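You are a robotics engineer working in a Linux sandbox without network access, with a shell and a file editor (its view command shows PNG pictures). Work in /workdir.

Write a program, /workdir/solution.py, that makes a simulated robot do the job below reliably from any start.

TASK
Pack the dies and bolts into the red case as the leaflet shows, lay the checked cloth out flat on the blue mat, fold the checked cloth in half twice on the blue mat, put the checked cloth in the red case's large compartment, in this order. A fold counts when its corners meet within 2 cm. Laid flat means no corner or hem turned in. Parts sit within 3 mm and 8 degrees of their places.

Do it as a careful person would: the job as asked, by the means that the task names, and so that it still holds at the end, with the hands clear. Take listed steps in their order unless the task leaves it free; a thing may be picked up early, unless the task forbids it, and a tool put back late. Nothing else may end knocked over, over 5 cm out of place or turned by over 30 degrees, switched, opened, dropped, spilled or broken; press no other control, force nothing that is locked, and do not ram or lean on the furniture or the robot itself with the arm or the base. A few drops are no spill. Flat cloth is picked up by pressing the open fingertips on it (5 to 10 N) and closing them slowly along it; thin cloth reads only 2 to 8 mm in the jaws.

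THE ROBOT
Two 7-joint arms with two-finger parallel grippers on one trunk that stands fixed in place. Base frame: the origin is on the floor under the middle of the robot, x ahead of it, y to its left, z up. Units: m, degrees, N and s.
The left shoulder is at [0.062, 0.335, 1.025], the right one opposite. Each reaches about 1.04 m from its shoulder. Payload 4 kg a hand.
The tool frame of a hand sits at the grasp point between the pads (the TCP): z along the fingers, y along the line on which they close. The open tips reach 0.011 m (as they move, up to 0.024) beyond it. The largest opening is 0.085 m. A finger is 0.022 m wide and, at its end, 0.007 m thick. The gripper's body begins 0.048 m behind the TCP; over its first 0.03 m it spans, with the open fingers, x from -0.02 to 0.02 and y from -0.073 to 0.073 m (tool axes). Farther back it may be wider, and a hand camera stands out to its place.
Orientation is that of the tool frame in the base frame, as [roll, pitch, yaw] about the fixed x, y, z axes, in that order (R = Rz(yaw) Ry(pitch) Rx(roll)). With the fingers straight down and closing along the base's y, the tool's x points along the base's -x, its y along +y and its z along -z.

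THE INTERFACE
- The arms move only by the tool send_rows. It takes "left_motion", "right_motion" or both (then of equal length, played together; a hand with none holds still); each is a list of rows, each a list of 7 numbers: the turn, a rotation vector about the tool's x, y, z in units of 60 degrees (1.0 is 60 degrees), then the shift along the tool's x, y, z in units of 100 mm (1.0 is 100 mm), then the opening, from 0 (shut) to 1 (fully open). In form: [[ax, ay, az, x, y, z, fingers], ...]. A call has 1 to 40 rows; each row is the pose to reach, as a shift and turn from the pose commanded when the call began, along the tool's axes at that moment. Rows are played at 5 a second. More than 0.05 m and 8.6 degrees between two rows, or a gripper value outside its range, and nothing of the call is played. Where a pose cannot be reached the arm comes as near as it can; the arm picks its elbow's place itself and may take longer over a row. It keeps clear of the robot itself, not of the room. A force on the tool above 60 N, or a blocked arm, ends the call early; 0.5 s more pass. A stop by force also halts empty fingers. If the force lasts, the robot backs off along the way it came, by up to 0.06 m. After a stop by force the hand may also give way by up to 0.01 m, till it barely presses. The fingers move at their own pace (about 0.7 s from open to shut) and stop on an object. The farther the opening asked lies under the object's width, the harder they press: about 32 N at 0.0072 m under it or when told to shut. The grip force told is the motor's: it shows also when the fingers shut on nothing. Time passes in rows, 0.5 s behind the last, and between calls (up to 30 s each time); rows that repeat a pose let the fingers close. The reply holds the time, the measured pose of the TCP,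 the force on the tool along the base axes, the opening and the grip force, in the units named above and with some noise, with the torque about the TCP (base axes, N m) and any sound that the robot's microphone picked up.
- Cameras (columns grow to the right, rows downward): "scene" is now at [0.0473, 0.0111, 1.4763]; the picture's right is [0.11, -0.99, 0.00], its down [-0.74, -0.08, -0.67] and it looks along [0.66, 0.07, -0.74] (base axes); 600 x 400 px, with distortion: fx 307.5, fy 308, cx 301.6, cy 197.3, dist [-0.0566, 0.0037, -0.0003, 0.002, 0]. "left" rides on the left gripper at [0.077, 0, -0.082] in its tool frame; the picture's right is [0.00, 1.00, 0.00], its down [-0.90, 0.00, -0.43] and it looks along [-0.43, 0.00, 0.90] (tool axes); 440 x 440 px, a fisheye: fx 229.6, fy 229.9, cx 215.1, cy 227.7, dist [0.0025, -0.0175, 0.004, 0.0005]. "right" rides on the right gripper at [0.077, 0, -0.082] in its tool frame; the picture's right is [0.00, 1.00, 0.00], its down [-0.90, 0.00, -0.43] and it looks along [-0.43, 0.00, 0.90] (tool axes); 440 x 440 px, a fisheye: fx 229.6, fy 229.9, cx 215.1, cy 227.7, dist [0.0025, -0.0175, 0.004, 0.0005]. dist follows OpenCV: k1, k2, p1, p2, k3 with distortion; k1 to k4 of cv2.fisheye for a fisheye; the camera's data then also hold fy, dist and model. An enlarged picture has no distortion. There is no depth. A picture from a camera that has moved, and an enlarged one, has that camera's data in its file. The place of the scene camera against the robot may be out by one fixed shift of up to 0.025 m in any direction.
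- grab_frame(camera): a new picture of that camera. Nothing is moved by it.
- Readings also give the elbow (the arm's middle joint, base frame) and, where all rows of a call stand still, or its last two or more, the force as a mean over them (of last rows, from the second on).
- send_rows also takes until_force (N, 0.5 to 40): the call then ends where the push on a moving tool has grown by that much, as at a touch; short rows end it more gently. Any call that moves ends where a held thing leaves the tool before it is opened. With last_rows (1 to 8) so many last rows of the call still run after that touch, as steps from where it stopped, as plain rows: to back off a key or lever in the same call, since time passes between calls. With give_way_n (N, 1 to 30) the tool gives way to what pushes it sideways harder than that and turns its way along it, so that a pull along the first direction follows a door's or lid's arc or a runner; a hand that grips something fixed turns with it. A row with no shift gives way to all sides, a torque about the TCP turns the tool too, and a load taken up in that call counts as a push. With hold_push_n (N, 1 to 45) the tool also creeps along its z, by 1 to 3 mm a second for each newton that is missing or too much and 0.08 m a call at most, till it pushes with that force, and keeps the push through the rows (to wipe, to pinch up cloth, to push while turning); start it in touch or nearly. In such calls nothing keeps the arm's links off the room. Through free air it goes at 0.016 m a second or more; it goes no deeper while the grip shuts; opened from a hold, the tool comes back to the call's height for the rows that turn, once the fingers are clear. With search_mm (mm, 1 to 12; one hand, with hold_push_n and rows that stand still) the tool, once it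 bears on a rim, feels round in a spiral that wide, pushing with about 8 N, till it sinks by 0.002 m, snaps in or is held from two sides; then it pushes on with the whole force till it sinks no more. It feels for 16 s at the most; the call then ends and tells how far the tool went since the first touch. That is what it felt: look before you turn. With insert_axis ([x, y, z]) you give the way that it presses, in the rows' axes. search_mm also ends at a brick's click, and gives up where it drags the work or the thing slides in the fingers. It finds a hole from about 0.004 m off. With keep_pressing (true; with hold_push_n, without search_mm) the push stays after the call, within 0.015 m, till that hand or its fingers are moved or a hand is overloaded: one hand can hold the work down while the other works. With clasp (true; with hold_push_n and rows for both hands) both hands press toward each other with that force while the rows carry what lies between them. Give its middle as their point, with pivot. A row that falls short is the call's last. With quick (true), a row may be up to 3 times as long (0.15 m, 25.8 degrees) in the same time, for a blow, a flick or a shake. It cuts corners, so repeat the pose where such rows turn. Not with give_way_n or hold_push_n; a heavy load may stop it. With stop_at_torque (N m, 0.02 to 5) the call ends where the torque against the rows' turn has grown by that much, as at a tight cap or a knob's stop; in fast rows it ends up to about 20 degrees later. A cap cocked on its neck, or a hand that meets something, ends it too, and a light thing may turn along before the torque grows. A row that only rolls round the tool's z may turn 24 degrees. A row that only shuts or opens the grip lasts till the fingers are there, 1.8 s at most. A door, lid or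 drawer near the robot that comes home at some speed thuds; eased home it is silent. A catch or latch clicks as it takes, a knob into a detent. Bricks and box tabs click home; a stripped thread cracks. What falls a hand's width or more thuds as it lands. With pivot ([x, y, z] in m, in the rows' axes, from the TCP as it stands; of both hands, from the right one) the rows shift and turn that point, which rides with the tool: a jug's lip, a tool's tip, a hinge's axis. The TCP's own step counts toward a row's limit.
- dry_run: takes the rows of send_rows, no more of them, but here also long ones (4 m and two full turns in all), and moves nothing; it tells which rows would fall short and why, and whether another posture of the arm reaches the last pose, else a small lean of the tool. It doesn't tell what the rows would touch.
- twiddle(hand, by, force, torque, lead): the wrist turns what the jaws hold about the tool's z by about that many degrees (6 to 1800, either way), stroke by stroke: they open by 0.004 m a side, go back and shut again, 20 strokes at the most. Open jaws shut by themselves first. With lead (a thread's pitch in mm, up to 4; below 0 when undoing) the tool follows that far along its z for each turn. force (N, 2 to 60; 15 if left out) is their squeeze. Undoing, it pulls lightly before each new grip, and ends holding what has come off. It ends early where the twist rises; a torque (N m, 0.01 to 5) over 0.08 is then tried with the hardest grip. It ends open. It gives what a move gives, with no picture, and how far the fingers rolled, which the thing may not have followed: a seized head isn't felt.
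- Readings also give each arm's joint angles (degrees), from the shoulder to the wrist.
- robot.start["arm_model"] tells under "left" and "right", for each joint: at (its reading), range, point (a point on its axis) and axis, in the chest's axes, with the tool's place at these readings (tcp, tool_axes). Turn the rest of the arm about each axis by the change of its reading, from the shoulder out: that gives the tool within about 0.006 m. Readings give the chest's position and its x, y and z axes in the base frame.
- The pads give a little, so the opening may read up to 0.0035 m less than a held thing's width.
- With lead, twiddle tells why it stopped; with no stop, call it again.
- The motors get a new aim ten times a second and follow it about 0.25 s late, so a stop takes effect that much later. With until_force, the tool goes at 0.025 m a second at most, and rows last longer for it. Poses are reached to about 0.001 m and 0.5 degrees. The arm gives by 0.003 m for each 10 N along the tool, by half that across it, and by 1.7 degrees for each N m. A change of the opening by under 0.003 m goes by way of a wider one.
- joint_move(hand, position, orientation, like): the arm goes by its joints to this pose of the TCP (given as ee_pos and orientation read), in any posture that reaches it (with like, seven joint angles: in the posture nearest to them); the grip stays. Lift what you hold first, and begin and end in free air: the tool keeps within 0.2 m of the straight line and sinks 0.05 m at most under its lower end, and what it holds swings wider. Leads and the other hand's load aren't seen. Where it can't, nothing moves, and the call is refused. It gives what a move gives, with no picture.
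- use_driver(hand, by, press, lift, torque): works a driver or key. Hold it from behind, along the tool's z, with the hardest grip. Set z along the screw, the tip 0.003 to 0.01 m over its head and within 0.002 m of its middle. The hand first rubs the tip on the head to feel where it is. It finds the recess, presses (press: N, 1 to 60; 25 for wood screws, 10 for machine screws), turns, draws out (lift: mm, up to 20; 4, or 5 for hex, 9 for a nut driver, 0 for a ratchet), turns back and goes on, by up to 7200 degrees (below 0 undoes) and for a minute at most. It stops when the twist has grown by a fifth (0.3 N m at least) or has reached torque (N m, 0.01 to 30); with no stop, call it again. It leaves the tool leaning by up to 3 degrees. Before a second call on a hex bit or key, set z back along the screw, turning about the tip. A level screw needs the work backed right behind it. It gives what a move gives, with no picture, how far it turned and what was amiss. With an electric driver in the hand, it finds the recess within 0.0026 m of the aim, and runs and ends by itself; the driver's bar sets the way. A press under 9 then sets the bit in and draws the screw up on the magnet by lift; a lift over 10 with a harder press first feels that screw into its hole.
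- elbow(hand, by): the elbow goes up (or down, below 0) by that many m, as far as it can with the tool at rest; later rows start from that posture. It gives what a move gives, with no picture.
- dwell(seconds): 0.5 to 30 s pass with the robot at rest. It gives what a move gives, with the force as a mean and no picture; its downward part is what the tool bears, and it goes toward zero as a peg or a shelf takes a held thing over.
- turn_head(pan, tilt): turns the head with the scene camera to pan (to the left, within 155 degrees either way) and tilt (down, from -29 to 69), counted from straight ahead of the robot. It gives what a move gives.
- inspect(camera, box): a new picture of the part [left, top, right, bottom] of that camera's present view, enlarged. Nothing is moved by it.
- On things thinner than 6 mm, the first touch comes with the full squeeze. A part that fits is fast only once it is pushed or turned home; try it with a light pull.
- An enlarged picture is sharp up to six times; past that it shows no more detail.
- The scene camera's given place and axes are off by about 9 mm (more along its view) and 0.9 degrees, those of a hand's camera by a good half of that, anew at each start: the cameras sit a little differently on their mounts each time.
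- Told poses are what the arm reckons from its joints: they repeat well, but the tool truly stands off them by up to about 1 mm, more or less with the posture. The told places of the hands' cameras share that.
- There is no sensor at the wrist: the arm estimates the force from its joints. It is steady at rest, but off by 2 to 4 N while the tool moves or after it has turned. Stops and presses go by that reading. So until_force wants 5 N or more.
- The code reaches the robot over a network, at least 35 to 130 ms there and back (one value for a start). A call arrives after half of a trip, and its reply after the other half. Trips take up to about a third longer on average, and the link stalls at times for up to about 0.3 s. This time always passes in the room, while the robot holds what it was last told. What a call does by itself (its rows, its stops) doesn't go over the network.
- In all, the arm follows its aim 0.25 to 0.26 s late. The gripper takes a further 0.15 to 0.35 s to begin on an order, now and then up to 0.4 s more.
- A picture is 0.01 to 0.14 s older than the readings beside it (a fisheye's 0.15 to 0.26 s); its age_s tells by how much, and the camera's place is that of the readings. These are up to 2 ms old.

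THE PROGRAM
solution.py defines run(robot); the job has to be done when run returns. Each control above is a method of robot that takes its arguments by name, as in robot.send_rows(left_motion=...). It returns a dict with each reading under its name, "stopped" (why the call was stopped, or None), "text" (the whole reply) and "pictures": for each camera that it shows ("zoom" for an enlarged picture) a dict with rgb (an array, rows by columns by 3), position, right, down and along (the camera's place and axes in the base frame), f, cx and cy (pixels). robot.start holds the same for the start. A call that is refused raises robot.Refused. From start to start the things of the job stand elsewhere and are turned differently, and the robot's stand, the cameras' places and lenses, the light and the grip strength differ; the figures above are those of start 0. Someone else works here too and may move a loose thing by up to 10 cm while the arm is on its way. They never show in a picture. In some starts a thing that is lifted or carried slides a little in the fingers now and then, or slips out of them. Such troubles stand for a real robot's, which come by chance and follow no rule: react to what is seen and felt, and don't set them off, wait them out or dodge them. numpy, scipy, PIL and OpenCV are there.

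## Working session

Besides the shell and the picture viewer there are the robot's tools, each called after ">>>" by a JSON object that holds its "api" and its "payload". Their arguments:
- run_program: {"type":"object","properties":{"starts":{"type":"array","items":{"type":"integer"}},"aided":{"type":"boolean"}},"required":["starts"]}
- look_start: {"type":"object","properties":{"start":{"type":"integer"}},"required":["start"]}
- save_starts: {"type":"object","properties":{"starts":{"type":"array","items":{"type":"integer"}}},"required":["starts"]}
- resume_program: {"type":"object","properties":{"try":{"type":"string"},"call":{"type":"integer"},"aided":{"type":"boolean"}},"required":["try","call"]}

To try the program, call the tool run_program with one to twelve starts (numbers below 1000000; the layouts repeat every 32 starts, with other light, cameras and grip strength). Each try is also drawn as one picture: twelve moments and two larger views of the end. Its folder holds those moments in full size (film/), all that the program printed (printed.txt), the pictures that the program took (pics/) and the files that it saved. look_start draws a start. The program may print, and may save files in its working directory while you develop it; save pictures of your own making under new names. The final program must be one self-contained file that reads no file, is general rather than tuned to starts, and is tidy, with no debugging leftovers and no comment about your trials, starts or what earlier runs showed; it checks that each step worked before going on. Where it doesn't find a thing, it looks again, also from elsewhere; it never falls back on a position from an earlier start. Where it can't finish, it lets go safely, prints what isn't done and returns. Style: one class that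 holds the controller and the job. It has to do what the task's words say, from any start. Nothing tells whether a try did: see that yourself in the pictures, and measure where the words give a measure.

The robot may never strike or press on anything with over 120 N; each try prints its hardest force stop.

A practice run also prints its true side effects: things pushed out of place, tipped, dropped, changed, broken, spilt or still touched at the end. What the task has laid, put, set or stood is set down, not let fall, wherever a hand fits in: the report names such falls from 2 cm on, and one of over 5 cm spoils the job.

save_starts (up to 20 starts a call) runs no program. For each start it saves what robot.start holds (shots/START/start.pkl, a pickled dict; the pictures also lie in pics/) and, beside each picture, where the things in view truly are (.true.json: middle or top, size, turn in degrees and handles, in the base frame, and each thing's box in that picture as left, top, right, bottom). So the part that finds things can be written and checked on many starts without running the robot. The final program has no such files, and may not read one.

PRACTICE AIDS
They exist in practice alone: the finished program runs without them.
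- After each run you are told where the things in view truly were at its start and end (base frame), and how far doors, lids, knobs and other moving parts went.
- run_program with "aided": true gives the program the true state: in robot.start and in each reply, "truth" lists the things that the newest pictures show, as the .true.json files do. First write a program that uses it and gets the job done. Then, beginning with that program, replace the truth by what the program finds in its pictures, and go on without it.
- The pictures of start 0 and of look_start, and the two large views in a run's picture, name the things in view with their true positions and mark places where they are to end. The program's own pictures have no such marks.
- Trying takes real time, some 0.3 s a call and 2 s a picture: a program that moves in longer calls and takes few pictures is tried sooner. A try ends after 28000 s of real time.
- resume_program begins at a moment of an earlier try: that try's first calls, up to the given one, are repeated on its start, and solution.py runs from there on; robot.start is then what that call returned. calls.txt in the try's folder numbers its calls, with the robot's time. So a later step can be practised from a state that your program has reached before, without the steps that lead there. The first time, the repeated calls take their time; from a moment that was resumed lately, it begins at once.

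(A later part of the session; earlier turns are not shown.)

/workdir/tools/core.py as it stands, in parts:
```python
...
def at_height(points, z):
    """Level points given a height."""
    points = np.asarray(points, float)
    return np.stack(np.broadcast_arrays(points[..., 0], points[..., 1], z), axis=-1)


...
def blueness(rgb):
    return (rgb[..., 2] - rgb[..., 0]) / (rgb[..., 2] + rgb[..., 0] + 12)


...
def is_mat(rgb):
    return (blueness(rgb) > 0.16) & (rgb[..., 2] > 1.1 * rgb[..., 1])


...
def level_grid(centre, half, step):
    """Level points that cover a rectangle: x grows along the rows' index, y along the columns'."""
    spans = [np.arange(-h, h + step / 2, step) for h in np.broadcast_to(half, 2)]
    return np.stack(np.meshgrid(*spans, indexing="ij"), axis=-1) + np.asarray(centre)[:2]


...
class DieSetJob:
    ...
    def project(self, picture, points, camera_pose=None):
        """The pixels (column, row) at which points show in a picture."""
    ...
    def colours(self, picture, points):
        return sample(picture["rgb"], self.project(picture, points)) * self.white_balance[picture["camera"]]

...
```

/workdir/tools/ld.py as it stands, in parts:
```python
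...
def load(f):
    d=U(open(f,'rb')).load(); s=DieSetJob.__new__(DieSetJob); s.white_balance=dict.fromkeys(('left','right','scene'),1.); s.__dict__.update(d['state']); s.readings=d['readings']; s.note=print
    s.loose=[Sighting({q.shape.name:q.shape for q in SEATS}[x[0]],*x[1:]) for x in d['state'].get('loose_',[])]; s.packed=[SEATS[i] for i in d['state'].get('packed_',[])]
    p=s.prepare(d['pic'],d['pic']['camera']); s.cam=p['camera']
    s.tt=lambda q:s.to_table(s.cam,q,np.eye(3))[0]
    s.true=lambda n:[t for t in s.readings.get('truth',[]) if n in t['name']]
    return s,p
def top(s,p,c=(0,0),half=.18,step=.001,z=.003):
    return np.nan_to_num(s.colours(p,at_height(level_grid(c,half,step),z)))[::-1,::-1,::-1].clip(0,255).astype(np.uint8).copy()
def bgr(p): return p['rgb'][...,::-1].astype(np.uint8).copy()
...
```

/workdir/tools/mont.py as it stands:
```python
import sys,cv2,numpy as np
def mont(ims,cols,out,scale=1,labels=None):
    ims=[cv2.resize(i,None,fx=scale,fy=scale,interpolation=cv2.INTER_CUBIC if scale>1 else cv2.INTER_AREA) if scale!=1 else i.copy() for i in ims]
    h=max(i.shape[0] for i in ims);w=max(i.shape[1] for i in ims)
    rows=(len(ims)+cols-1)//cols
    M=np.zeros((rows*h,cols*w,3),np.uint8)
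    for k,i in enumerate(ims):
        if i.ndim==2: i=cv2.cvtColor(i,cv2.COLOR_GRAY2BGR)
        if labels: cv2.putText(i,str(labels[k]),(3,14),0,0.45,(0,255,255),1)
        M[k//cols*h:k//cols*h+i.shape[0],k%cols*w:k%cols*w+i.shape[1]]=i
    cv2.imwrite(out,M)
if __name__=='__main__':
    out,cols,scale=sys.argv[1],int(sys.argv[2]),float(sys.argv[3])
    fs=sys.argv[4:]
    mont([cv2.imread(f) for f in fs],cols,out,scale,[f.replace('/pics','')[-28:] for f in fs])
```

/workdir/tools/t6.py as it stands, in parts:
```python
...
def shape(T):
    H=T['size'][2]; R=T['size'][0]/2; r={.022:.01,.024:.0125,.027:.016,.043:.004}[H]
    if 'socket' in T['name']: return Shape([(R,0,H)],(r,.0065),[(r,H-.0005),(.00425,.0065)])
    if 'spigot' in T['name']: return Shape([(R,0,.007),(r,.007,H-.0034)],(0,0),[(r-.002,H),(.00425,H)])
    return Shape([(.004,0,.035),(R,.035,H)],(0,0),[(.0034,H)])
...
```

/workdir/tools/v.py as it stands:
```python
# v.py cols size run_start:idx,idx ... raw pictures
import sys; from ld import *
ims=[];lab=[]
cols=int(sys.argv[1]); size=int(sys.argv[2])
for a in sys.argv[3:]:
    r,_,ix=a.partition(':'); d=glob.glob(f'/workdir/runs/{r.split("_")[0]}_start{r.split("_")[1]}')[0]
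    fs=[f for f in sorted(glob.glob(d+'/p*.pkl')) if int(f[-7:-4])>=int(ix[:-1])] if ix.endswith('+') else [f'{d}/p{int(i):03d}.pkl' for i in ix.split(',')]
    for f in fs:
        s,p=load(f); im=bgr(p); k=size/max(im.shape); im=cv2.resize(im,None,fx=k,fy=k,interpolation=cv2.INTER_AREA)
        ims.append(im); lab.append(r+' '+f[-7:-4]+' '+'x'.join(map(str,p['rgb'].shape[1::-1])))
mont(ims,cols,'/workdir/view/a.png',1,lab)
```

```bash
cd /workdir; cat src/35_pack.py; cat exp/dev.py exp/w1.py exp/w2.py; cat tools/ld.py tools/ed.py
```

```text
    # ------------------------------------------------------------------ packing the parts

    def obstacles(self):
        """What stands on the table, as rows (x, y, radius, height) of upright cylinders."""
        rows = [(*point[:2], shape.radius, point[Z] + shape.radius * length(axis[:2]))
                for shape, base, axis, _ in self.loose + self.packed_parts()
                for point in np.linspace(base, base + axis * shape.height, 3)]
        rows += [(*point[:2], 0.002, point[Z]) for point in self.case_walls()[0][::3]]
        rows += [(*self.in_case(seat.place)[:2], BUSH_RADIUS, self.case[Z] + seat.height)
                 for seat in self.waiting_seats(BOLT)]
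        rows += [(*point, 0.002, 0.025) for point in self.fixtures]
        rows += [(*point, 0.012, 0.02) for point in self.heap]
        return np.array(rows)

    def clearance(self, balls, radii):
        """The room that each of some sets of balls leaves to the things on the table, up to 5 cm."""
        things, level = self.obstacles(), balls[..., :2].reshape(-1, 2)
        things = things[length(things[:, :2] - things[:, :2].clip(level.min(0), level.max(0))) < 0.07]
        aside = np.maximum(length(balls[..., None, :2] - things[:, :2]) - things[:, 2], 0)
        above = np.maximum(balls[..., None, Z] - things[:, 3], 0)
        return (np.hypot(aside, above) - np.asarray(radii)[:, None]).min((-1, -2), initial=0.05)

    def gripping(self, seen, headings, pitches):
        """Rows of poses with the open fingers round a part, clear of the end that goes into the case."""
        shape, base, axis, _ = seen
        ahead = direction(headings) * 0.0075 * np.clip(np.divide(pitches, 20), -1, 1)[..., None]
        ahead = ahead * np.cos(np.radians(pitches))[..., None]
        if axis[Z] > 0.7:
            point = base + axis * (0.031 if shape == BOLT else 0.010)
        else:
            point = base + axis * (0.039 if shape == BOLT else shape.height * 0.6)
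            point[Z] = max(point[Z] - 0.009, self.floor_at(point[:2]) + 0.001)
        return touching(point + at_height(ahead, 0), headings, pitches, 0, 2 * shape.radius + 0.016)

    def placing(self, hold, points, headings, pitches, gap=0.0):
        """Rows of poses that bring a held part's lower end to points."""
        poses = np.column_stack(np.broadcast_arrays(0, 0, 0, headings, pitches, 0, gap)).astype(float)
        poses[:, :3] = points - (tool_axes(poses) @ hold[..., None])[..., 0]
        return poses

    def awkwardness(self, hand, poses, room, steepest):
        """A cost for rows of poses at a part; infinite where the arm cannot take them.

        After setbacks chance has a say, so that the same try is not made over and over."""
        cramped = np.maximum(1 - self.clearance(self.hand_balls(poses), HAND_BALLS[:, -1]) / room, 0)
        wound = np.abs(wrap(poses[:, HEADING] - self.outward(hand, poses)))
        costs = 0.5 * np.abs(poses[:, PITCH] - 24) + 0.1 * wound + 80 * cramped ** 2
        costs += self.chance.uniform(0, min(10 * self.setbacks, 40), len(poses))
        usable = self.usable(hand, poses, 0.008) & self.usable(hand, changed(poses, UP * 0.06), 0.008)
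        return np.where(usable & (poses[:, PITCH] > -43) & (poses[:, PITCH] < steepest), costs, np.inf)

    def plan_move(self, hand, seen, base, axis, steepest):
        """The cost of taking a part to a place, the grip for it, and the hand's heading and pitch there.

        A part is stood up or laid down by changing the hand's pitch on the way."""
        options = [(np.inf, None, None)]
        pitches, around = np.arange(-42, 66, 6.0), np.arange(-150, 151, 15.0)
        for first, last in itertools.product(*({1, -1} if abs(a[Z]) < 0.95 else {0} for a in (seen.axis, axis))):
            tables, tilts = [], []
            for side, (point, along) in zip((first, last), (seen[1:3], (base, axis))):
                headings = [bearing(side * along)] if side else self.outward(hand, point) + around
                tables.append(combinations(headings, pitches).T)
                tilts.append(side * np.degrees(np.arccos(along[Z])) if side else 180 * (along[Z] < 0))
            tilting = wrap(tilts[0] - tilts[1])
            if abs(tilting) > 110:
                continue
            grips = self.gripping(seen, *tables[0])
            holds = ((seen.base - grips[:, :3])[:, None] @ tool_axes(grips))[:len(pitches), 0]
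            holds = np.tile(holds, (tables[1].shape[1] // len(pitches), 1))
            ends = self.placing(holds, base, tables[1][0], tables[1][1] + tilting, 2 * seen.shape.radius + 0.005)
            costs = [self.awkwardness(hand, *wishes).reshape(-1, len(pitches))
                     for wishes in ((grips, 0.012, 67), (ends, 0.005, steepest))]
            pitch = np.argmin(costs[0].min(0) + costs[1].min(0))
            grip, end = (cost[:, pitch].argmin() * len(pitches) + pitch for cost in costs)
            options.append((costs[0].flat[grip] + costs[1].flat[end], grips[grip], ends[end]))
        return min(options, key=lambda option: option[0])

    def free_spot(self):
        """A clear spot on the mat, near the robot, where a part can change hands."""
        wished = 0.09 * unit(sum(self.shoulder(hand)[:2] * length(self.shoulder(hand)) ** 4 for hand in HANDS))
        spots = at_height(level_grid((0, 0), MAT_HALF - 0.05, 0.01).reshape(-1, 2), 0)
        room = self.clearance(spots[:, None], [0.015])
        return spots[np.argmax(room - 0.1 * length(spots[:, :2] - wished + (0, 0.03)))] + UP * MAT_TOP

    def choose_move(self, seen, seat):
        """The hand, its grip, its last pose and the place for a part's next move toward its seat.

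        Where the packing hand cannot take it straight there, it is first stood or laid on the mat.
        The answer is empty where no hand gets at the part."""
        spot = self.free_spot()
        hands = sorted(HANDS, key=lambda hand: hand != self.nearest_hand(seen.base))
        options = [(0, self.packer, self.in_case(seat.place, CASE_FLOOR), UP)] if seen.axis[Z] > 0.7 else []
        options += [(50, hand, spot, UP) for hand in hands]
        if seen.axis[Z] < 0.7:
            lying = unit(at_height(direction([150, 210, 90, 270, 30, 330]), self.resting_axes(seen.shape)[1][Z]))
            options += [(250 + 60 * axis[X], hand, spot + UP * seen.shape.drums[0][0], axis)
                        for axis in lying for hand in hands]
        best = (np.inf,)
        for extra, hand, base, axis in options:
            if extra < best[0]:
                cost, grip, end = self.plan_move(hand, seen, base, axis, 67 if extra else 31)
                best = min(best, (cost + extra, hand, grip, end, base, extra == 0), key=lambda plan: plan[0])
        self.note("MOVE" if best[1:] else "TROUBLE no plan", seen.shape.name, np.round(best[0]), *best[1:])
        return best[1:]

    def close_up(self, hand, *points):
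        return self.enlarge(hand, np.array(points)[:, None] + 0.035 * combinations((-1, 1), (-1, 1), (0, 1)))

    def holds(self, hand, shape):
        return any(abs(self.width(hand) - 2 * radius + 0.0007) < 0.0022 for radius, _, _ in shape.drums)

    def identify(self, picture, seen):
        """What a close picture shows near an earlier sighting: that part, another one, or None."""
        def refined(guess):
            turns = [UP * 15] if abs(guess.axis[Z]) < 0.95 else []
            guess = self.refine([picture], guess, twists(np.eye(3)[:2] * 0.012, turns), 3)
            return self.refine([picture], guess, twists(np.eye(3)[:2] * 0.003, turns))

        found = [refined(seen)]
        if found[0].support < 0.46 or seen.axis[Z] < 0.7:
            kinds = [(shape, UP) for shape in SHAPES if self.waiting_seats(shape)]
            kinds += [(seen.shape, axis) for axis in self.resting_axes(seen.shape)]
            found += [refined(Sighting(shape, self.resting_bases(shape, axis, spot_of(seen)), axis, 0))
                      for shape, axis in kinds]
        best = max(found, key=lambda guess: guess.support + 0.015 * (guess.axis @ seen.axis > 0.93))
        self.note("CLOSE", best.shape.name, best.base, best.axis, [round(float(f.support), 2) for f in (found[0], best)])
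        return best if best.support > 0.38 else None

    def pick_up(self, hand, seen, grip):
        """Looks closely at a part and takes it; returns it as held (in the tool frame), or None."""
        self.take_turn(hand, changed(grip, UP * (0.03 if seen.shape == BOLT else 0.05), gap=0.06), 0.1)
        found = self.identify(self.close_up(hand, seen.base), seen)
        if found is None or found.shape != seen.shape or found.axis @ seen.axis < 0.93:
            self.mirages.append(seen)
            self.correct(seen, found)
            return None
        grip = self.gripping(found, *grip[HEADING:ROLL, None])[0]
        self.move({hand: [changed(grip, z=self.pose(hand)[Z])] * 2 + [changed(grip, UP * 0.022)]}, 0.02)
        if not self.move({hand: [grip]}, 0.005, until_force=12):
            self.move({hand: [changed(grip, gap=gap) for gap in (2 * found.shape.radius, 0)]})
            if self.holds(hand, found.shape):
                pose = self.pose(hand)
                return found._replace(base=(found.base - pose[:3]) @ tool_axes(pose) * (1, 0, 1),
                                      axis=unit(found.axis @ tool_axes(pose) * (1, 0, 1)))
        self.release(hand)
        return None

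    def correct(self, seen, found):
        """Notes what was found in a sighting's stead; two like parts will have been mixed up."""
        if found is not None:
            twins = [index for index, other in enumerate(self.loose) if other.shape == found.shape]
            if len(twins) >= len(self.waiting_seats(found.shape)):
                index = min(twins, key=lambda index: self.loose[index].support)
                self.loose[index] = self.loose[index]._replace(shape=seen.shape)
            self.loose.append(found._replace(support=1))

    def release(self, hand):
        """Opens the fingers a little and draws them straight up."""
        pose = changed(self.pose(hand), gap=min(self.width(hand) + 0.006, OPEN))
        self.move({hand: [pose] * 3 + [changed(pose, UP * 0.045)]}, 0.015)

    def skimming(self, held, way):
        """A way for a held part, lifted only just over whatever lies beneath."""
        ends = way[:, None, :3] + (tool_axes(way) @ np.transpose([held.base, held.base + held.axis * 0.02])).mT
        rim = ends[:, :1] + at_height(direction(np.arange(0, 360, 30)) * (held.shape.radius + 0.012), 0)
        lifts = (np.arange(0.034, 0.075, 0.004)[:, None] - ends[:, :, Z].min(1))[..., None] * UP
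        room = np.minimum(self.clearance(self.hand_balls(way) + lifts[:, :, None], HAND_BALLS[:, -1]) - 0.004,
                          self.clearance(np.concatenate([rim, ends], 1) + lifts[:, :, None], [0]))
        clear = np.vstack([room[:-1] > 0.004, np.ones(len(way), bool)])
        return changed(way, lifts[ndimage.maximum_filter1d(clear.argmax(0), 3), np.arange(len(way))])

    def bring(self, hand, held, goal):
        """Carries a part to above a pose.  The hand turns and leans early or late, as suits the wrist."""
        now = self.pose(hand)
        change = self.unwound(hand, goal, now) - now
        shares = np.linspace(0, 1, int(length(change[:2]) / 0.03 + abs(change[HEADING]) / 30) + 3)[:, None]
        ways = [self.skimming(held, now + change * shares ** (going, going, 1, turning, leaning, 1, 1))
                for going, turning, leaning in ((1, 1, 1), (1, 4, 1), (4, 1, 4), (1, 1, 4))]
        self.move({hand: [ways[0][0]]}, 0.015)
        self.go(*({hand: [*way[1:], way[-1]]} for way in ways), step=0.035)

    def lower(self, hand, held, base, end, depth):
        """Lowers a held part the last bit to a place; returns the height at which the hand should end."""
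        over, down = (self.placing(held.base, base + UP * z, *end[HEADING:ROLL])[0] for z in (depth, -0.007))
        self.move({hand: [changed(over, z=max(over[Z], self.pose(hand)[Z])), over]}, 0.015)
        self.move({hand: [over, over, down]}, 0.0016, until_force=6)
        self.note("LOWER", (self.pose(hand) - changed(down, UP * 0.007))[:3].round(4))
        return down[Z] + 0.007

    def feel_in(self, hand):
        """Lets a part that bears on a hole's rim feel its way in."""
        pose = self.pose(hand)
        self.move({hand: [pose] * 2}, hold_push_n=6, search_mm=3, insert_axis=(-UP @ tool_axes(pose)).tolist())
        self.note("FELT", (self.pose(hand) - pose)[:3].round(4))

    def check_hold(self, hand, held):
        """How a part sits in the fingers by now."""
        pose = self.pose(hand)
        axes = tool_axes(pose)
        seen = held._replace(base=pose[:3] + axes @ held.base, axis=axes @ held.axis)
        picture = self.close_up(hand, seen.base - UP * 0.005, seen.base + UP * 0.01)
        for reach, turn, blur in ((0.008, 20, 3), (0.002, 5, 1.2)):
            freedoms = twists(axes.T * [[reach], [0.001], [reach]], [axes[:, 1] * turn])
            seen = self.refine([picture], seen, freedoms, blur, 0.04)
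        now = seen._replace(base=(seen.base - pose[:3]) @ axes, axis=seen.axis @ axes)
        self.note("HOLD", (now.base - held.base).round(4), np.degrees(np.cross(held.axis, now.axis)).round(1), round(now.support, 2))
        return now

    def insert(self, hand, held, seat, end):
        """Puts the held part into its seat, aiming by pictures of both; True once it is down.

        The part is looked at over the plain compartment, and the seat from close behind it."""
        depth = seat.height - CASE_FLOOR
        back = at_height(direction(end[HEADING]) * -(held.shape.radius + seat.radius + 0.016), 0)
        for _ in range(3):
            plain = self.in_case((DIVIDER - 0.03, seat.place[Y] / 2), 0.03)
            self.bring(hand, held, self.placing(held.base, plain, *end[HEADING:ROLL])[0])
            if not self.holds(hand, held.shape):
                break
            held = self.check_hold(hand, held)
            if held.support < 0.22:
                break
            end[PITCH] = np.degrees(np.arctan2(held.axis[X], -held.axis[Z]))
            self.bring(hand, held, self.placing(held.base, self.in_case(seat.place, 0.03) + back, *end[HEADING:ROLL])[0])
            picture = self.close_up(hand, self.in_case(seat.place, 0.01))
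            for reach, blur in ((0.006, 2.5), (0.001, 1.2)):
                support = self.fit_case([picture], [seat], twists(np.eye(3)[:2] * reach), blur)
            self.note("SEAT", self.case, round(support, 2))
            if support < 0.3 or not self.holds(hand, held.shape):
                break
            home = self.lower(hand, held, self.in_case(seat.place, CASE_FLOOR), end, depth + 0.004)
            if 0.005 < self.pose(hand)[Z] - home < depth + 0.004:
                self.feel_in(hand)
            if self.pose(hand)[Z] - home < 0.005:
                if self.is_seated(seat, [self.close_up(hand, self.in_case(seat.place))]):
                    return True
        return False

    def set_down(self, hand, held, base, end):
        """Sets a held part down on the mat."""
        if self.holds(hand, held.shape):
            self.bring(hand, held, self.placing(held.base, base, *end[HEADING:ROLL])[0])
        if self.holds(hand, held.shape):
            self.lower(hand, held, base, end, 0.012)
            self.loose.append(held._replace(base=base, axis=tool_axes(end) @ held.axis))
        self.release(hand)

    def move_on(self, seen, seat):
        """Takes a part one move toward its seat."""
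        self.loose = [other for other in self.loose if other is not seen]
        if seen.axis[Z] > 0.7 and seen.base[Z] < self.floor_at(seen.base[:2]) + 0.003:
            seen = seen._replace(base=at_height(seen.base, self.floor_at(seen.base[:2])))
        self.lost_at = seen.base[:2]
        if not (plan := self.choose_move(seen, seat)):
            self.mirages.append(seen)
            return
        hand, grip, end, base, final = plan
        held = self.pick_up(hand, seen, grip)
        if held is None:
            return
        self.lost_at = base[:2]
        if not final:
            self.set_down(hand, held, base, end)
            return
        if self.insert(hand, held, seat, end):
            self.release(hand)
            self.packed.append(seat)
            self.setbacks = -1
        else:
            spot = self.free_spot()
            end[HEADING] = self.outward(hand, spot)
            self.set_down(hand, held, spot, end)
        if seat not in self.packed or not self.waiting_seats():
            self.check_case()

    def uncover(self):
        """Where the cloth hides or crowds a die, it is drawn aside along the mat's far edge."""
        free = [seen for seen in self.loose if seen.shape != BOLT
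                and (length(self.heap - seen.base[:2]) > seen.shape.radius + 0.008).all()]
        if len(free) < len(self.waiting_seats()) - len(self.waiting_seats(BOLT)):
            spot = self.find_heap()
            if spot[Y] > MAT_HALF[Y] / 2:
                self.trail_out(spot, np.array([0.11, -0.1]), -90)
            self.map_table()

    def pack_parts(self):
        """Packs the parts in the leaflet's order."""
        self.setbacks = min(self.setbacks, 1)
        self.check_case()
        self.map_table()
        self.uncover()
        while self.waiting_seats():
            seat = self.waiting_seats()[0]
            self.move_on(self.find_part(seat.shape), seat)
            self.setbacks += 1
            if self.setbacks > 10:
                raise RuntimeError(f"the {seat.shape.name} does not go into its place")
import os, time, json, pickle, traceback
np.set_printoptions(precision=4, suppress=True, linewidth=200)
class Dev(DieSetJob):
    CAP=1000; REAL=3000
    def __init__(self, robot):
        self.n=0; self.t0=time.time(); self.log=open('log.txt','w'); self.pics=0
        super().__init__(robot); pickle.dump(dict(robot.start),open('start.pkl','wb'))
    def note(self,*a):
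        print(f"[{self.n} {self.readings['clock']:.0f}s {time.time()-self.t0:.0f}r]",*a,file=self.log,flush=True)
    def state(self):
        return {k:v for k,v in self.__dict__.items() if k not in('robot','log','readings','first_pictures','t0','pics','loose','packed')}|dict(mirages=[],loose_=[(x.shape.name,*x[1:]) for x in self.loose],packed_=[SEATS.index(x) for x in self.packed])
    def call(self,control,**kw):
        self.n+=1
        if self.readings['clock']>self.CAP or time.time()-self.t0>self.REAL or os.path.exists('/workdir/STOP'): raise TimeoutError('cap')
        r=super().call(control,**kw)
        if control in('grab_frame','inspect'):
            p=dict(next(iter(r['pictures'].values())),camera=kw['camera'])
            pickle.dump(dict(pic=p,state=self.state(),readings={k:v for k,v in self.readings.items() if k!='pictures'}),open(f'p{self.n:03d}.pkl','wb'))
            self.note(' ',control,kw)
        else:
            hs=[h for h in HANDS if h+'_motion' in kw or kw.get('hand')==h]
            self.note(' ',control,{k:(len(v) if 'motion' in k else v) for k,v in kw.items() if k not in('position','orientation','like','hand')},*[f"{h[0]}{self.pose(h).round(4)} F{r[h+'_ft_force']} w{r[h+'_gripper_width']} g{r[h+'_grasp_force']} e{self.to_table(h,r[h+'_elbow'],np.eye(3))[0].round(2)} j{self.joints(h).round().astype(int).tolist()}" for h in hs],(r['stopped'] or '')[:150],{k:v for k,v in r.items() if not k.startswith(('left_','right_','chest','head')) and 'joints allow' not in k and k not in('stopped','text','clock','truth','pictures')} or '')
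        return r
    def true(self,name):
        return [t for t in self.readings.get('truth',[]) if name in t['name']]
    def tt(self,p): return self.to_table(self.near_hand,p,np.eye(3))[0]
    def own(self):
        c=self.true('checked cloth')
        return np.array([self.tt(p) for p in c[0]['own_corners']]) if c else np.full((4,3),9.)
    def peek(self,box=None):
        p=self.first_pictures['scene']
        px=self.project(p,np.array([[-.2,.25,0],[-.2,-.25,0],[.2,.25,.36],[.2,-.25,.36]]) if box is None else np.array(box))
        self.call('inspect',camera='scene',box=[int(v) for v in (*np.maximum(px.min(0),0),*np.minimum(px.max(0),(600,400)))])
    def look_at_cloth(self,*a,**k):
        c=super().look_at_cloth(*a,**k); t=self.true('checked cloth')
        self.note('CLOTH',c and round(c.area,4),self.own().round(3).tolist(),t and (t[0]['lies_open'],t[0]['top_z']))
        return c
    @classmethod
    def resume(cls,robot,run,upto=9999):
        import glob,re
        if '_' not in run:
            key=lambda d:abs(np.array(pickle.load(open(sorted(glob.glob(d+'/p*.pkl'))[-1],'rb'))['readings']['head pan, tilt'])-robot.start['head pan, tilt']).sum()
            run=min(glob.glob(f'/workdir/runs/{run}_*'),key=key).split('/')[-1]; print(run)
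        s=cls.__new__(cls); d=pickle.load(open([f for f in sorted(glob.glob(f'/workdir/runs/{run}/p*.pkl')) if int(f[-7:-4])<=upto][-1],'rb'))
        s.__dict__.update(d['state']); s.loose=[Sighting({q.shape.name:q.shape for q in SEATS}[x[0]],*x[1:]) for x in d['state'].get('loose_',[])]; s.packed=[SEATS[i] for i in d['state'].get('packed_',[])]; s.robot=robot; s.n=0; s.t0=time.time(); s.log=open('log.txt','w')
        s.readings={**d['readings'],**robot.start}
        st=pickle.load(open(glob.glob(f"/workdir/runs/*_start{run.split('start')[1]}/start.pkl")[0],'rb'))
        now=s.readings; s.readings=st; s.first_pictures={n:s.prepare(st['pictures'][n],n) for n in s.frame}; s.readings=now
        s.gap={h:(s.width(h) if s.readings[h+'_grasp_force']<3 else 0) for h in HANDS}
        return s
class E(Dev):
    REAL=3900; CAP=2500
    def move_on(self,seen,seat):
        super().move_on(seen,seat)
        self.note('TRUE',[(self.tt(t['centre']).round(3).tolist(),t['tilt']) for t in self.true(seat.shape.name) if 'centre' in t])
    def has_shape(self,c,size,limit):
        if c is not None: self.note('SHAPE',size,round(1000*length(self.flaws(c,size)).max(),1),round(1000*limit,1))
        return super().has_shape(c,size,limit)
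    def iron(self,*a): self.note('IRON',a[2]); return super().iron(*a)
    def trail_out(self,*a): self.note('TRAIL',*a); return super().trail_out(*a)
    def turn_over(self,*a): self.note('TURN'); return super().turn_over(*a)
    def stow_cloth(self,*a): self.note('STOW'); return super().stow_cloth(*a)
    def pinch(self,*a):
        r=super().pinch(*a); self.note('PINCH',r,[self.width(h) for h in a[0]]); return r
    def is_stowed(self):
        r=super().is_stowed(); self.note('CLOTH',0,self.own().round(3).tolist(),(0,)); self.note('RESULT',r); return r
def run(robot):
    s=E(robot)
    try: s.work()
    except Exception: s.note(traceback.format_exc()); print('EXC')
LAST=[]
class C(E):
    REAL=3700
    def plan_scoop(self,edge,inward,tilt,points,leans): return super().plan_scoop(edge,inward,tilt,points,leans*(.4,.9)[self.k%2])
    def look_at_cloth(self,*a):
        c=super().look_at_cloth(*a); LAST[:]=[c]; return c
    def square_up(self,c,corner):
        r=super().square_up(c,corner)
        if r is None and self.has_shape(LAST[0],(.5,.5),.025): self.note('TROUBLE','forced'); return LAST[0]
        return r
def run(robot):
    s=C(robot); s.k=int(re.search(r'start(\d+)',os.getcwd())[1])//32
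    try:
        s.work()
        while len(s.packed)==8: s.attempt(s.put_cloth_away)
    except TimeoutError: pass
    except Exception: s.note(traceback.format_exc()); print('EXC')
import sys,pickle,glob,re; sys.path.insert(0,'/workdir/tools')
from core import *
import core
from mont import mont
np.set_printoptions(precision=4,suppress=True,linewidth=200)
class U(pickle.Unpickler):
    def find_class(s,m,n):
        try: return super().find_class(m,n)
        except Exception: return getattr(core,n)
def load(f):
    d=U(open(f,'rb')).load(); s=DieSetJob.__new__(DieSetJob); s.white_balance=dict.fromkeys(('left','right','scene'),1.); s.__dict__.update(d['state']); s.readings=d['readings']; s.note=print
    s.loose=[Sighting({q.shape.name:q.shape for q in SEATS}[x[0]],*x[1:]) for x in d['state'].get('loose_',[])]; s.packed=[SEATS[i] for i in d['state'].get('packed_',[])]
    p=s.prepare(d['pic'],d['pic']['camera']); s.cam=p['camera']
    s.tt=lambda q:s.to_table(s.cam,q,np.eye(3))[0]
    s.true=lambda n:[t for t in s.readings.get('truth',[]) if n in t['name']]
    return s,p
def top(s,p,c=(0,0),half=.18,step=.001,z=.003):
    return np.nan_to_num(s.colours(p,at_height(level_grid(c,half,step),z)))[::-1,::-1,::-1].clip(0,255).astype(np.uint8).copy()
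def bgr(p): return p['rgb'][...,::-1].astype(np.uint8).copy()
def recal(d):
    """calibration of an old run, redone with the present code"""
    fs=sorted(glob.glob(d+'/p*.pkl')); s,_=load(fs[7]); st=pickle.load(open(f"/workdir/shots/{d.split('start')[1]}/start.pkl",'rb'))
    for k in (0,3):
        V=[load(f)[1] for f in fs[k:k+3]]; h=V[0]['camera']; s.readings=st; V=[s.prepare(st['pictures'][h],h)]+V; s.readings=load(fs[k+2])[0].readings; s.chance=np.random.default_rng(0); s.e=s.calibrate(h,V)
    return s
def upd(f,s0):
    s,p=load(f); s.frame=s0.frame; s.mount=s0.mount; s.white_balance=s0.white_balance; s.chance=np.random.default_rng(0); return s,p
def sub(f,a,b,new):
    f='/workdir/'+('' if '/' in f else 'src/')+f;s=open(f).read();i=s.index(a);j=s.index(b,i+1) if b else len(s);open(f,'w').write(s[:i]+new+s[j:])
def rep(f,a,new):
    f='/workdir/'+('' if '/' in f else 'src/')+f;s=open(f).read();assert s.count(a)==1,(s.count(a),a);open(f,'w').write(s.replace(a,new))
def R(f,a,b,n=1):
    p='/workdir/src/'+f if '/' not in f else f; s=open(p).read(); assert s.count(a)>=1,(f,a); assert n==0 or s.count(a)==n,(f,a,s.count(a)); open(p,'w').write(s.replace(a,b))
```

```bash
cd /workdir/tools; ls ../runs/054_start402 | head -20; grep -v "send_rows\|joint_move" ../runs/054_start402/log.txt | cut -c1-150 | head -12; cat > t47.py <<'E'
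from ld import *
fs=sorted(glob.glob('/workdir/runs/054_start402/p*.pkl'))
for f in fs[:7]:
    s,p=load(f); s.white_balance=dict.fromkeys(s.frame,1.)
    m=s.colours(p,at_height(level_grid((0,0),.17,.005),0)); b=blueness(m)
    k=b>np.nanpercentile(b,60)
    print(f[-8:],s.cam,np.nanmedian(m[k],0).round(),np.nanmedian(b[k]).round(3),is_mat(m).mean().round(2),s.frame[s.cam])
E
python3 t47.py; python3 v.py 3 300 054_402:$(ls ../runs/054_start402/p*.pkl | head -6 | sed 's/.*p0*\([0-9]*\).pkl/\1/' | paste -sd,)
```

```text
calls.txt
film
film.png
log.txt
p004.pkl
p006.pkl
p008.pkl
p017.pkl
p019.pkl
p021.pkl
p029.pkl
p031.pkl
p033.pkl
p041.pkl
p043.pkl
p045.pkl
p054.pkl
p056.pkl
p058.pkl
p066.pkl
[4 21s 28r]   grab_frame {'camera': 'right'}
[6 24s 35r]   grab_frame {'camera': 'right'}
[8 27s 41r]   grab_frame {'camera': 'right'}
[8 27s 41r] TROUBLE the right camera's pictures of the mat do not agree
[17 44s 65r]   grab_frame {'camera': 'right'}
[19 47s 70r]   grab_frame {'camera': 'right'}
[21 50s 76r]   grab_frame {'camera': 'right'}
[21 50s 78r] TROUBLE the right camera's pictures of the mat do not agree
[29 67s 101r]   grab_frame {'camera': 'right'}
[31 70s 107r]   grab_frame {'camera': 'right'}
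[33 73s 112r]   grab_frame {'camera': 'right'}
[33 73s 113r] TROUBLE the right camera's pictures of the mat do not agree
p004.pkl right [105. 115. 127.] 0.089 0.0 [ 0.705   0.0525  0.74   -0.    ]
p006.pkl right [ 99. 110. 122.] 0.097 0.0 [ 0.705   0.0525  0.74   -0.    ]
p008.pkl right [105. 116. 128.] 0.09 0.0 [ 0.705   0.0525  0.74   -0.    ]
p017.pkl right [103. 113. 125.] 0.088 0.0 [ 0.705   0.0525  0.74   -0.    ]
p019.pkl right [104. 116. 128.] 0.096 0.0 [ 0.705   0.0525  0.74   -0.    ]
p021.pkl right [115. 126. 139.] 0.089 0.0 [ 0.705   0.0525  0.74   -0.    ]
p029.pkl right [103. 113. 124.] 0.088 0.0 [ 0.705   0.0525  0.74   -0.    ]
```

View /workdir/view/a.png

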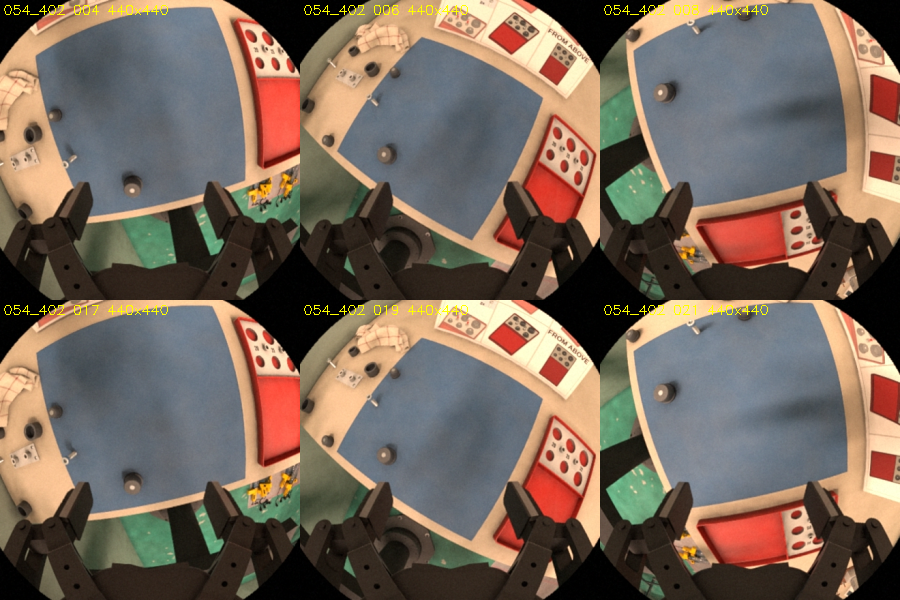

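```bash
cd /workdir/tools; cat > t48.py <<'E'
from ld import *
rows=[]
for d in sorted(glob.glob('/workdir/runs/*_start*')):
    fs=sorted(glob.glob(d+'/p*.pkl'))
    n=int(d.split('start')[1])
    if len(fs)<6 or any(r[0]==n for r in rows): continue
    try:
        for f in (fs[2],fs[5]):
            s,p=load(f)
            if p['rgb'].shape[:2]!=(440,440) or p.get('model')!='fisheye': break
            s.white_balance=dict.fromkeys(s.frame,1.)
            m=s.colours(p,at_height(level_grid((0,0),.12,.005),0)).reshape(-1,3); c=np.nanmedian(m,0)
            rows.append((n,s.cam,c.round().astype(int).tolist(),round(float(blueness(c)),2),round(float(is_mat(m).mean()),2)))
    except Exception as e: pass
rows.sort(key=lambda r:r[3]); print(len(rows)); print(*rows[:9],*rows[-3:],sep='\n')
E
python3 t48.py 2>/dev/null; ls ../shots | wc -l; sed -n 60,134p ../src/05_helpers.py
```

```text
196
(402, 'right', [111, 121, 131], 0.08, 0.0)
(402, 'right', [121, 131, 143], 0.08, 0.0)
(0, 'left', [58, 74, 88], 0.19, 0.96)
(71, 'left', [64, 82, 98], 0.19, 0.94)
(335, 'right', [79, 97, 118], 0.19, 0.87)
(426, 'left', [66, 84, 100], 0.19, 0.95)
(13, 'left', [68, 88, 106], 0.2, 1.0)
(62, 'right', [78, 99, 119], 0.2, 0.96)
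(71, 'right', [76, 97, 117], 0.2, 0.96)
(118, 'left', [55, 83, 116], 0.33, 1.0)
(389, 'left', [59, 89, 124], 0.33, 0.98)
(116, 'right', [79, 127, 170], 0.35, 1.0)
32
    if z is not None:
        pose[..., Z] = z
    if gap is not None:
        pose[..., GAP] = gap
    return pose


def tip_reach(gap):
    """How far the fingertips stand beyond the TCP: they swing on links as they open."""
    return np.sqrt(0.0572 ** 2 - (gap / 2 - 0.006) ** 2) - 0.0332


def tips_middle(pose):
    return pose[:3] + tool_axes(pose)[:, 2] * tip_reach(pose[GAP])


def sample(image, pixels):
    """Image values at fractional pixels (column, row); NaN outside the image."""
    flat = np.nan_to_num(pixels.reshape(-1, 2), nan=-9).astype(np.float32)
    rows = np.pad(flat, ((0, -len(flat) % 1024), (0, 0))).reshape(-1, 1024, 2)
    values = cv2.remap(image, rows, None, cv2.INTER_LINEAR, borderValue=(np.nan,) * 4)
    depth = image.shape[2:]
    return values.reshape(-1, *depth)[:len(flat)].reshape(pixels.shape[:-1] + depth)


def blueness(rgb):
    return (rgb[..., 2] - rgb[..., 0]) / (rgb[..., 2] + rgb[..., 0] + 12)


def redness(rgb):
    return (rgb[..., 0] - rgb[..., 1]) / (rgb[..., 0] + rgb[..., 1] + 12)


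def is_mat(rgb):
    return (blueness(rgb) > 0.16) & (rgb[..., 2] > 1.1 * rgb[..., 1])


def is_steel(rgb):
    return np.abs(blueness(rgb) - 0.05) < 0.09


def disc(radius):
    return cv2.getStructuringElement(cv2.MORPH_ELLIPSE, (2 * radius + 1, 2 * radius + 1))


def largest_patch(mask):
    """The largest connected part of a mask."""
    labels, count = ndimage.label(mask)
    return labels == 1 + np.argmax(np.bincount(labels.ravel())[1:]) if count else mask > 0


def level_grid(centre, half, step):
    """Level points that cover a rectangle: x grows along the rows' index, y along the columns'."""
    spans = [np.arange(-h, h + step / 2, step) for h in np.broadcast_to(half, 2)]
    return np.stack(np.meshgrid(*spans, indexing="ij"), axis=-1) + np.asarray(centre)[:2]


def on_map(image, points):
    """The values of a map of the mat at level points; zero off the mat."""
    return np.nan_to_num(sample(image, ((points + MAP_HALF) / MAP_STEP)[..., ::-1]))


def touching(points, headings, pitches, rolls, gap):
    """Rows of poses with the fingertips' middle over the points, their lowest edge at that height."""
    poses = np.column_stack(np.broadcast_arrays(0, 0, 0, headings, pitches, rolls, gap)).astype(float)
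    axes = tool_axes(poses)
    poses[:, :3] = points - axes[:, :, 2] * tip_reach(gap)
    poses[:, Z] += np.abs(axes[:, 2, :2]) @ (0.01, gap / 2 + 0.007)
    return poses


def fingertips(pose):
    """The point under the fingertips' middle, at the height of their lowest edge."""
    return pose[:3] - touching(np.zeros(3), *pose[HEADING:])[0, :3]
```

```bash
cd /workdir/tools; cat > t47.py <<'E'
from ld import *
from PIL import Image
s,p=load('/workdir/runs/054_start402/p008.pkl'); print(s.white_balance,s.mount['right'],s.lens['right'][0])
s.white_balance=dict.fromkeys(s.frame,1.)
print(np.median(p['rgb'][60:140,140:260].reshape(-1,3),0), s.project(p,np.array([[0,0,0.],[.18,.18,0],[-.18,-.18,0]])).round())
print({k:v for k,v in p.items() if k not in('rgb','edges','axes')})
f=sorted(glob.glob('/workdir/runs/054_start402/pics/*right*.png')); print(f[:5])
for q in f[:4]: print(np.median(np.array(Image.open(q).convert('RGB'))[60:140,140:260].reshape(-1,3),0))
s2,p2=load('/workdir/runs/054_start426/'+sorted(x.split('/')[-1] for x in glob.glob('/workdir/runs/054_start426/p*.pkl'))[2])
cv2.imwrite('/workdir/view/a.png',np.hstack([cv2.resize(x,(330,330)) for x in (bgr(p),top(s,p,half=.25),bgr(p2))]))
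E
python3 t47.py
```

```text
{'left': 1.0, 'right': 1.0, 'scene': 1.0} [0. 0. 0. 0. 0. 0.] [ 0.0751  0.0006 -0.0825]
[114. 123. 135.] [[215. 155.]
 [313.  13.]
 [129. 307.]]
{'position': array([0.7043, 0.0534, 1.0093]), 'right': array([ 0.9719, -0.2355,  0.0031]), 'down': array([-0.2246, -0.9227,  0.3134]), 'along': array([-0.0708, -0.3053, -0.9497]), 'f': 229.6, 'cx': 215.1, 'cy': 227.7, 'fy': 229.9, 'dist': array([ 0.0025, -0.0175,  0.004 ,  0.0005]), 'model': 'fisheye', 'age_s': 0.208, 'camera': 'right'}
['/workdir/runs/054_start402/pics/000_right.png', '/workdir/runs/054_start402/pics/006_right.png', '/workdir/runs/054_start402/pics/009_right.png', '/workdir/runs/054_start402/pics/011_right.png', '/workdir/runs/054_start402/pics/023_right.png']
[110. 139. 105.]
[ 94. 102. 112.]
[103. 113. 124.]
[114. 123. 135.]
```

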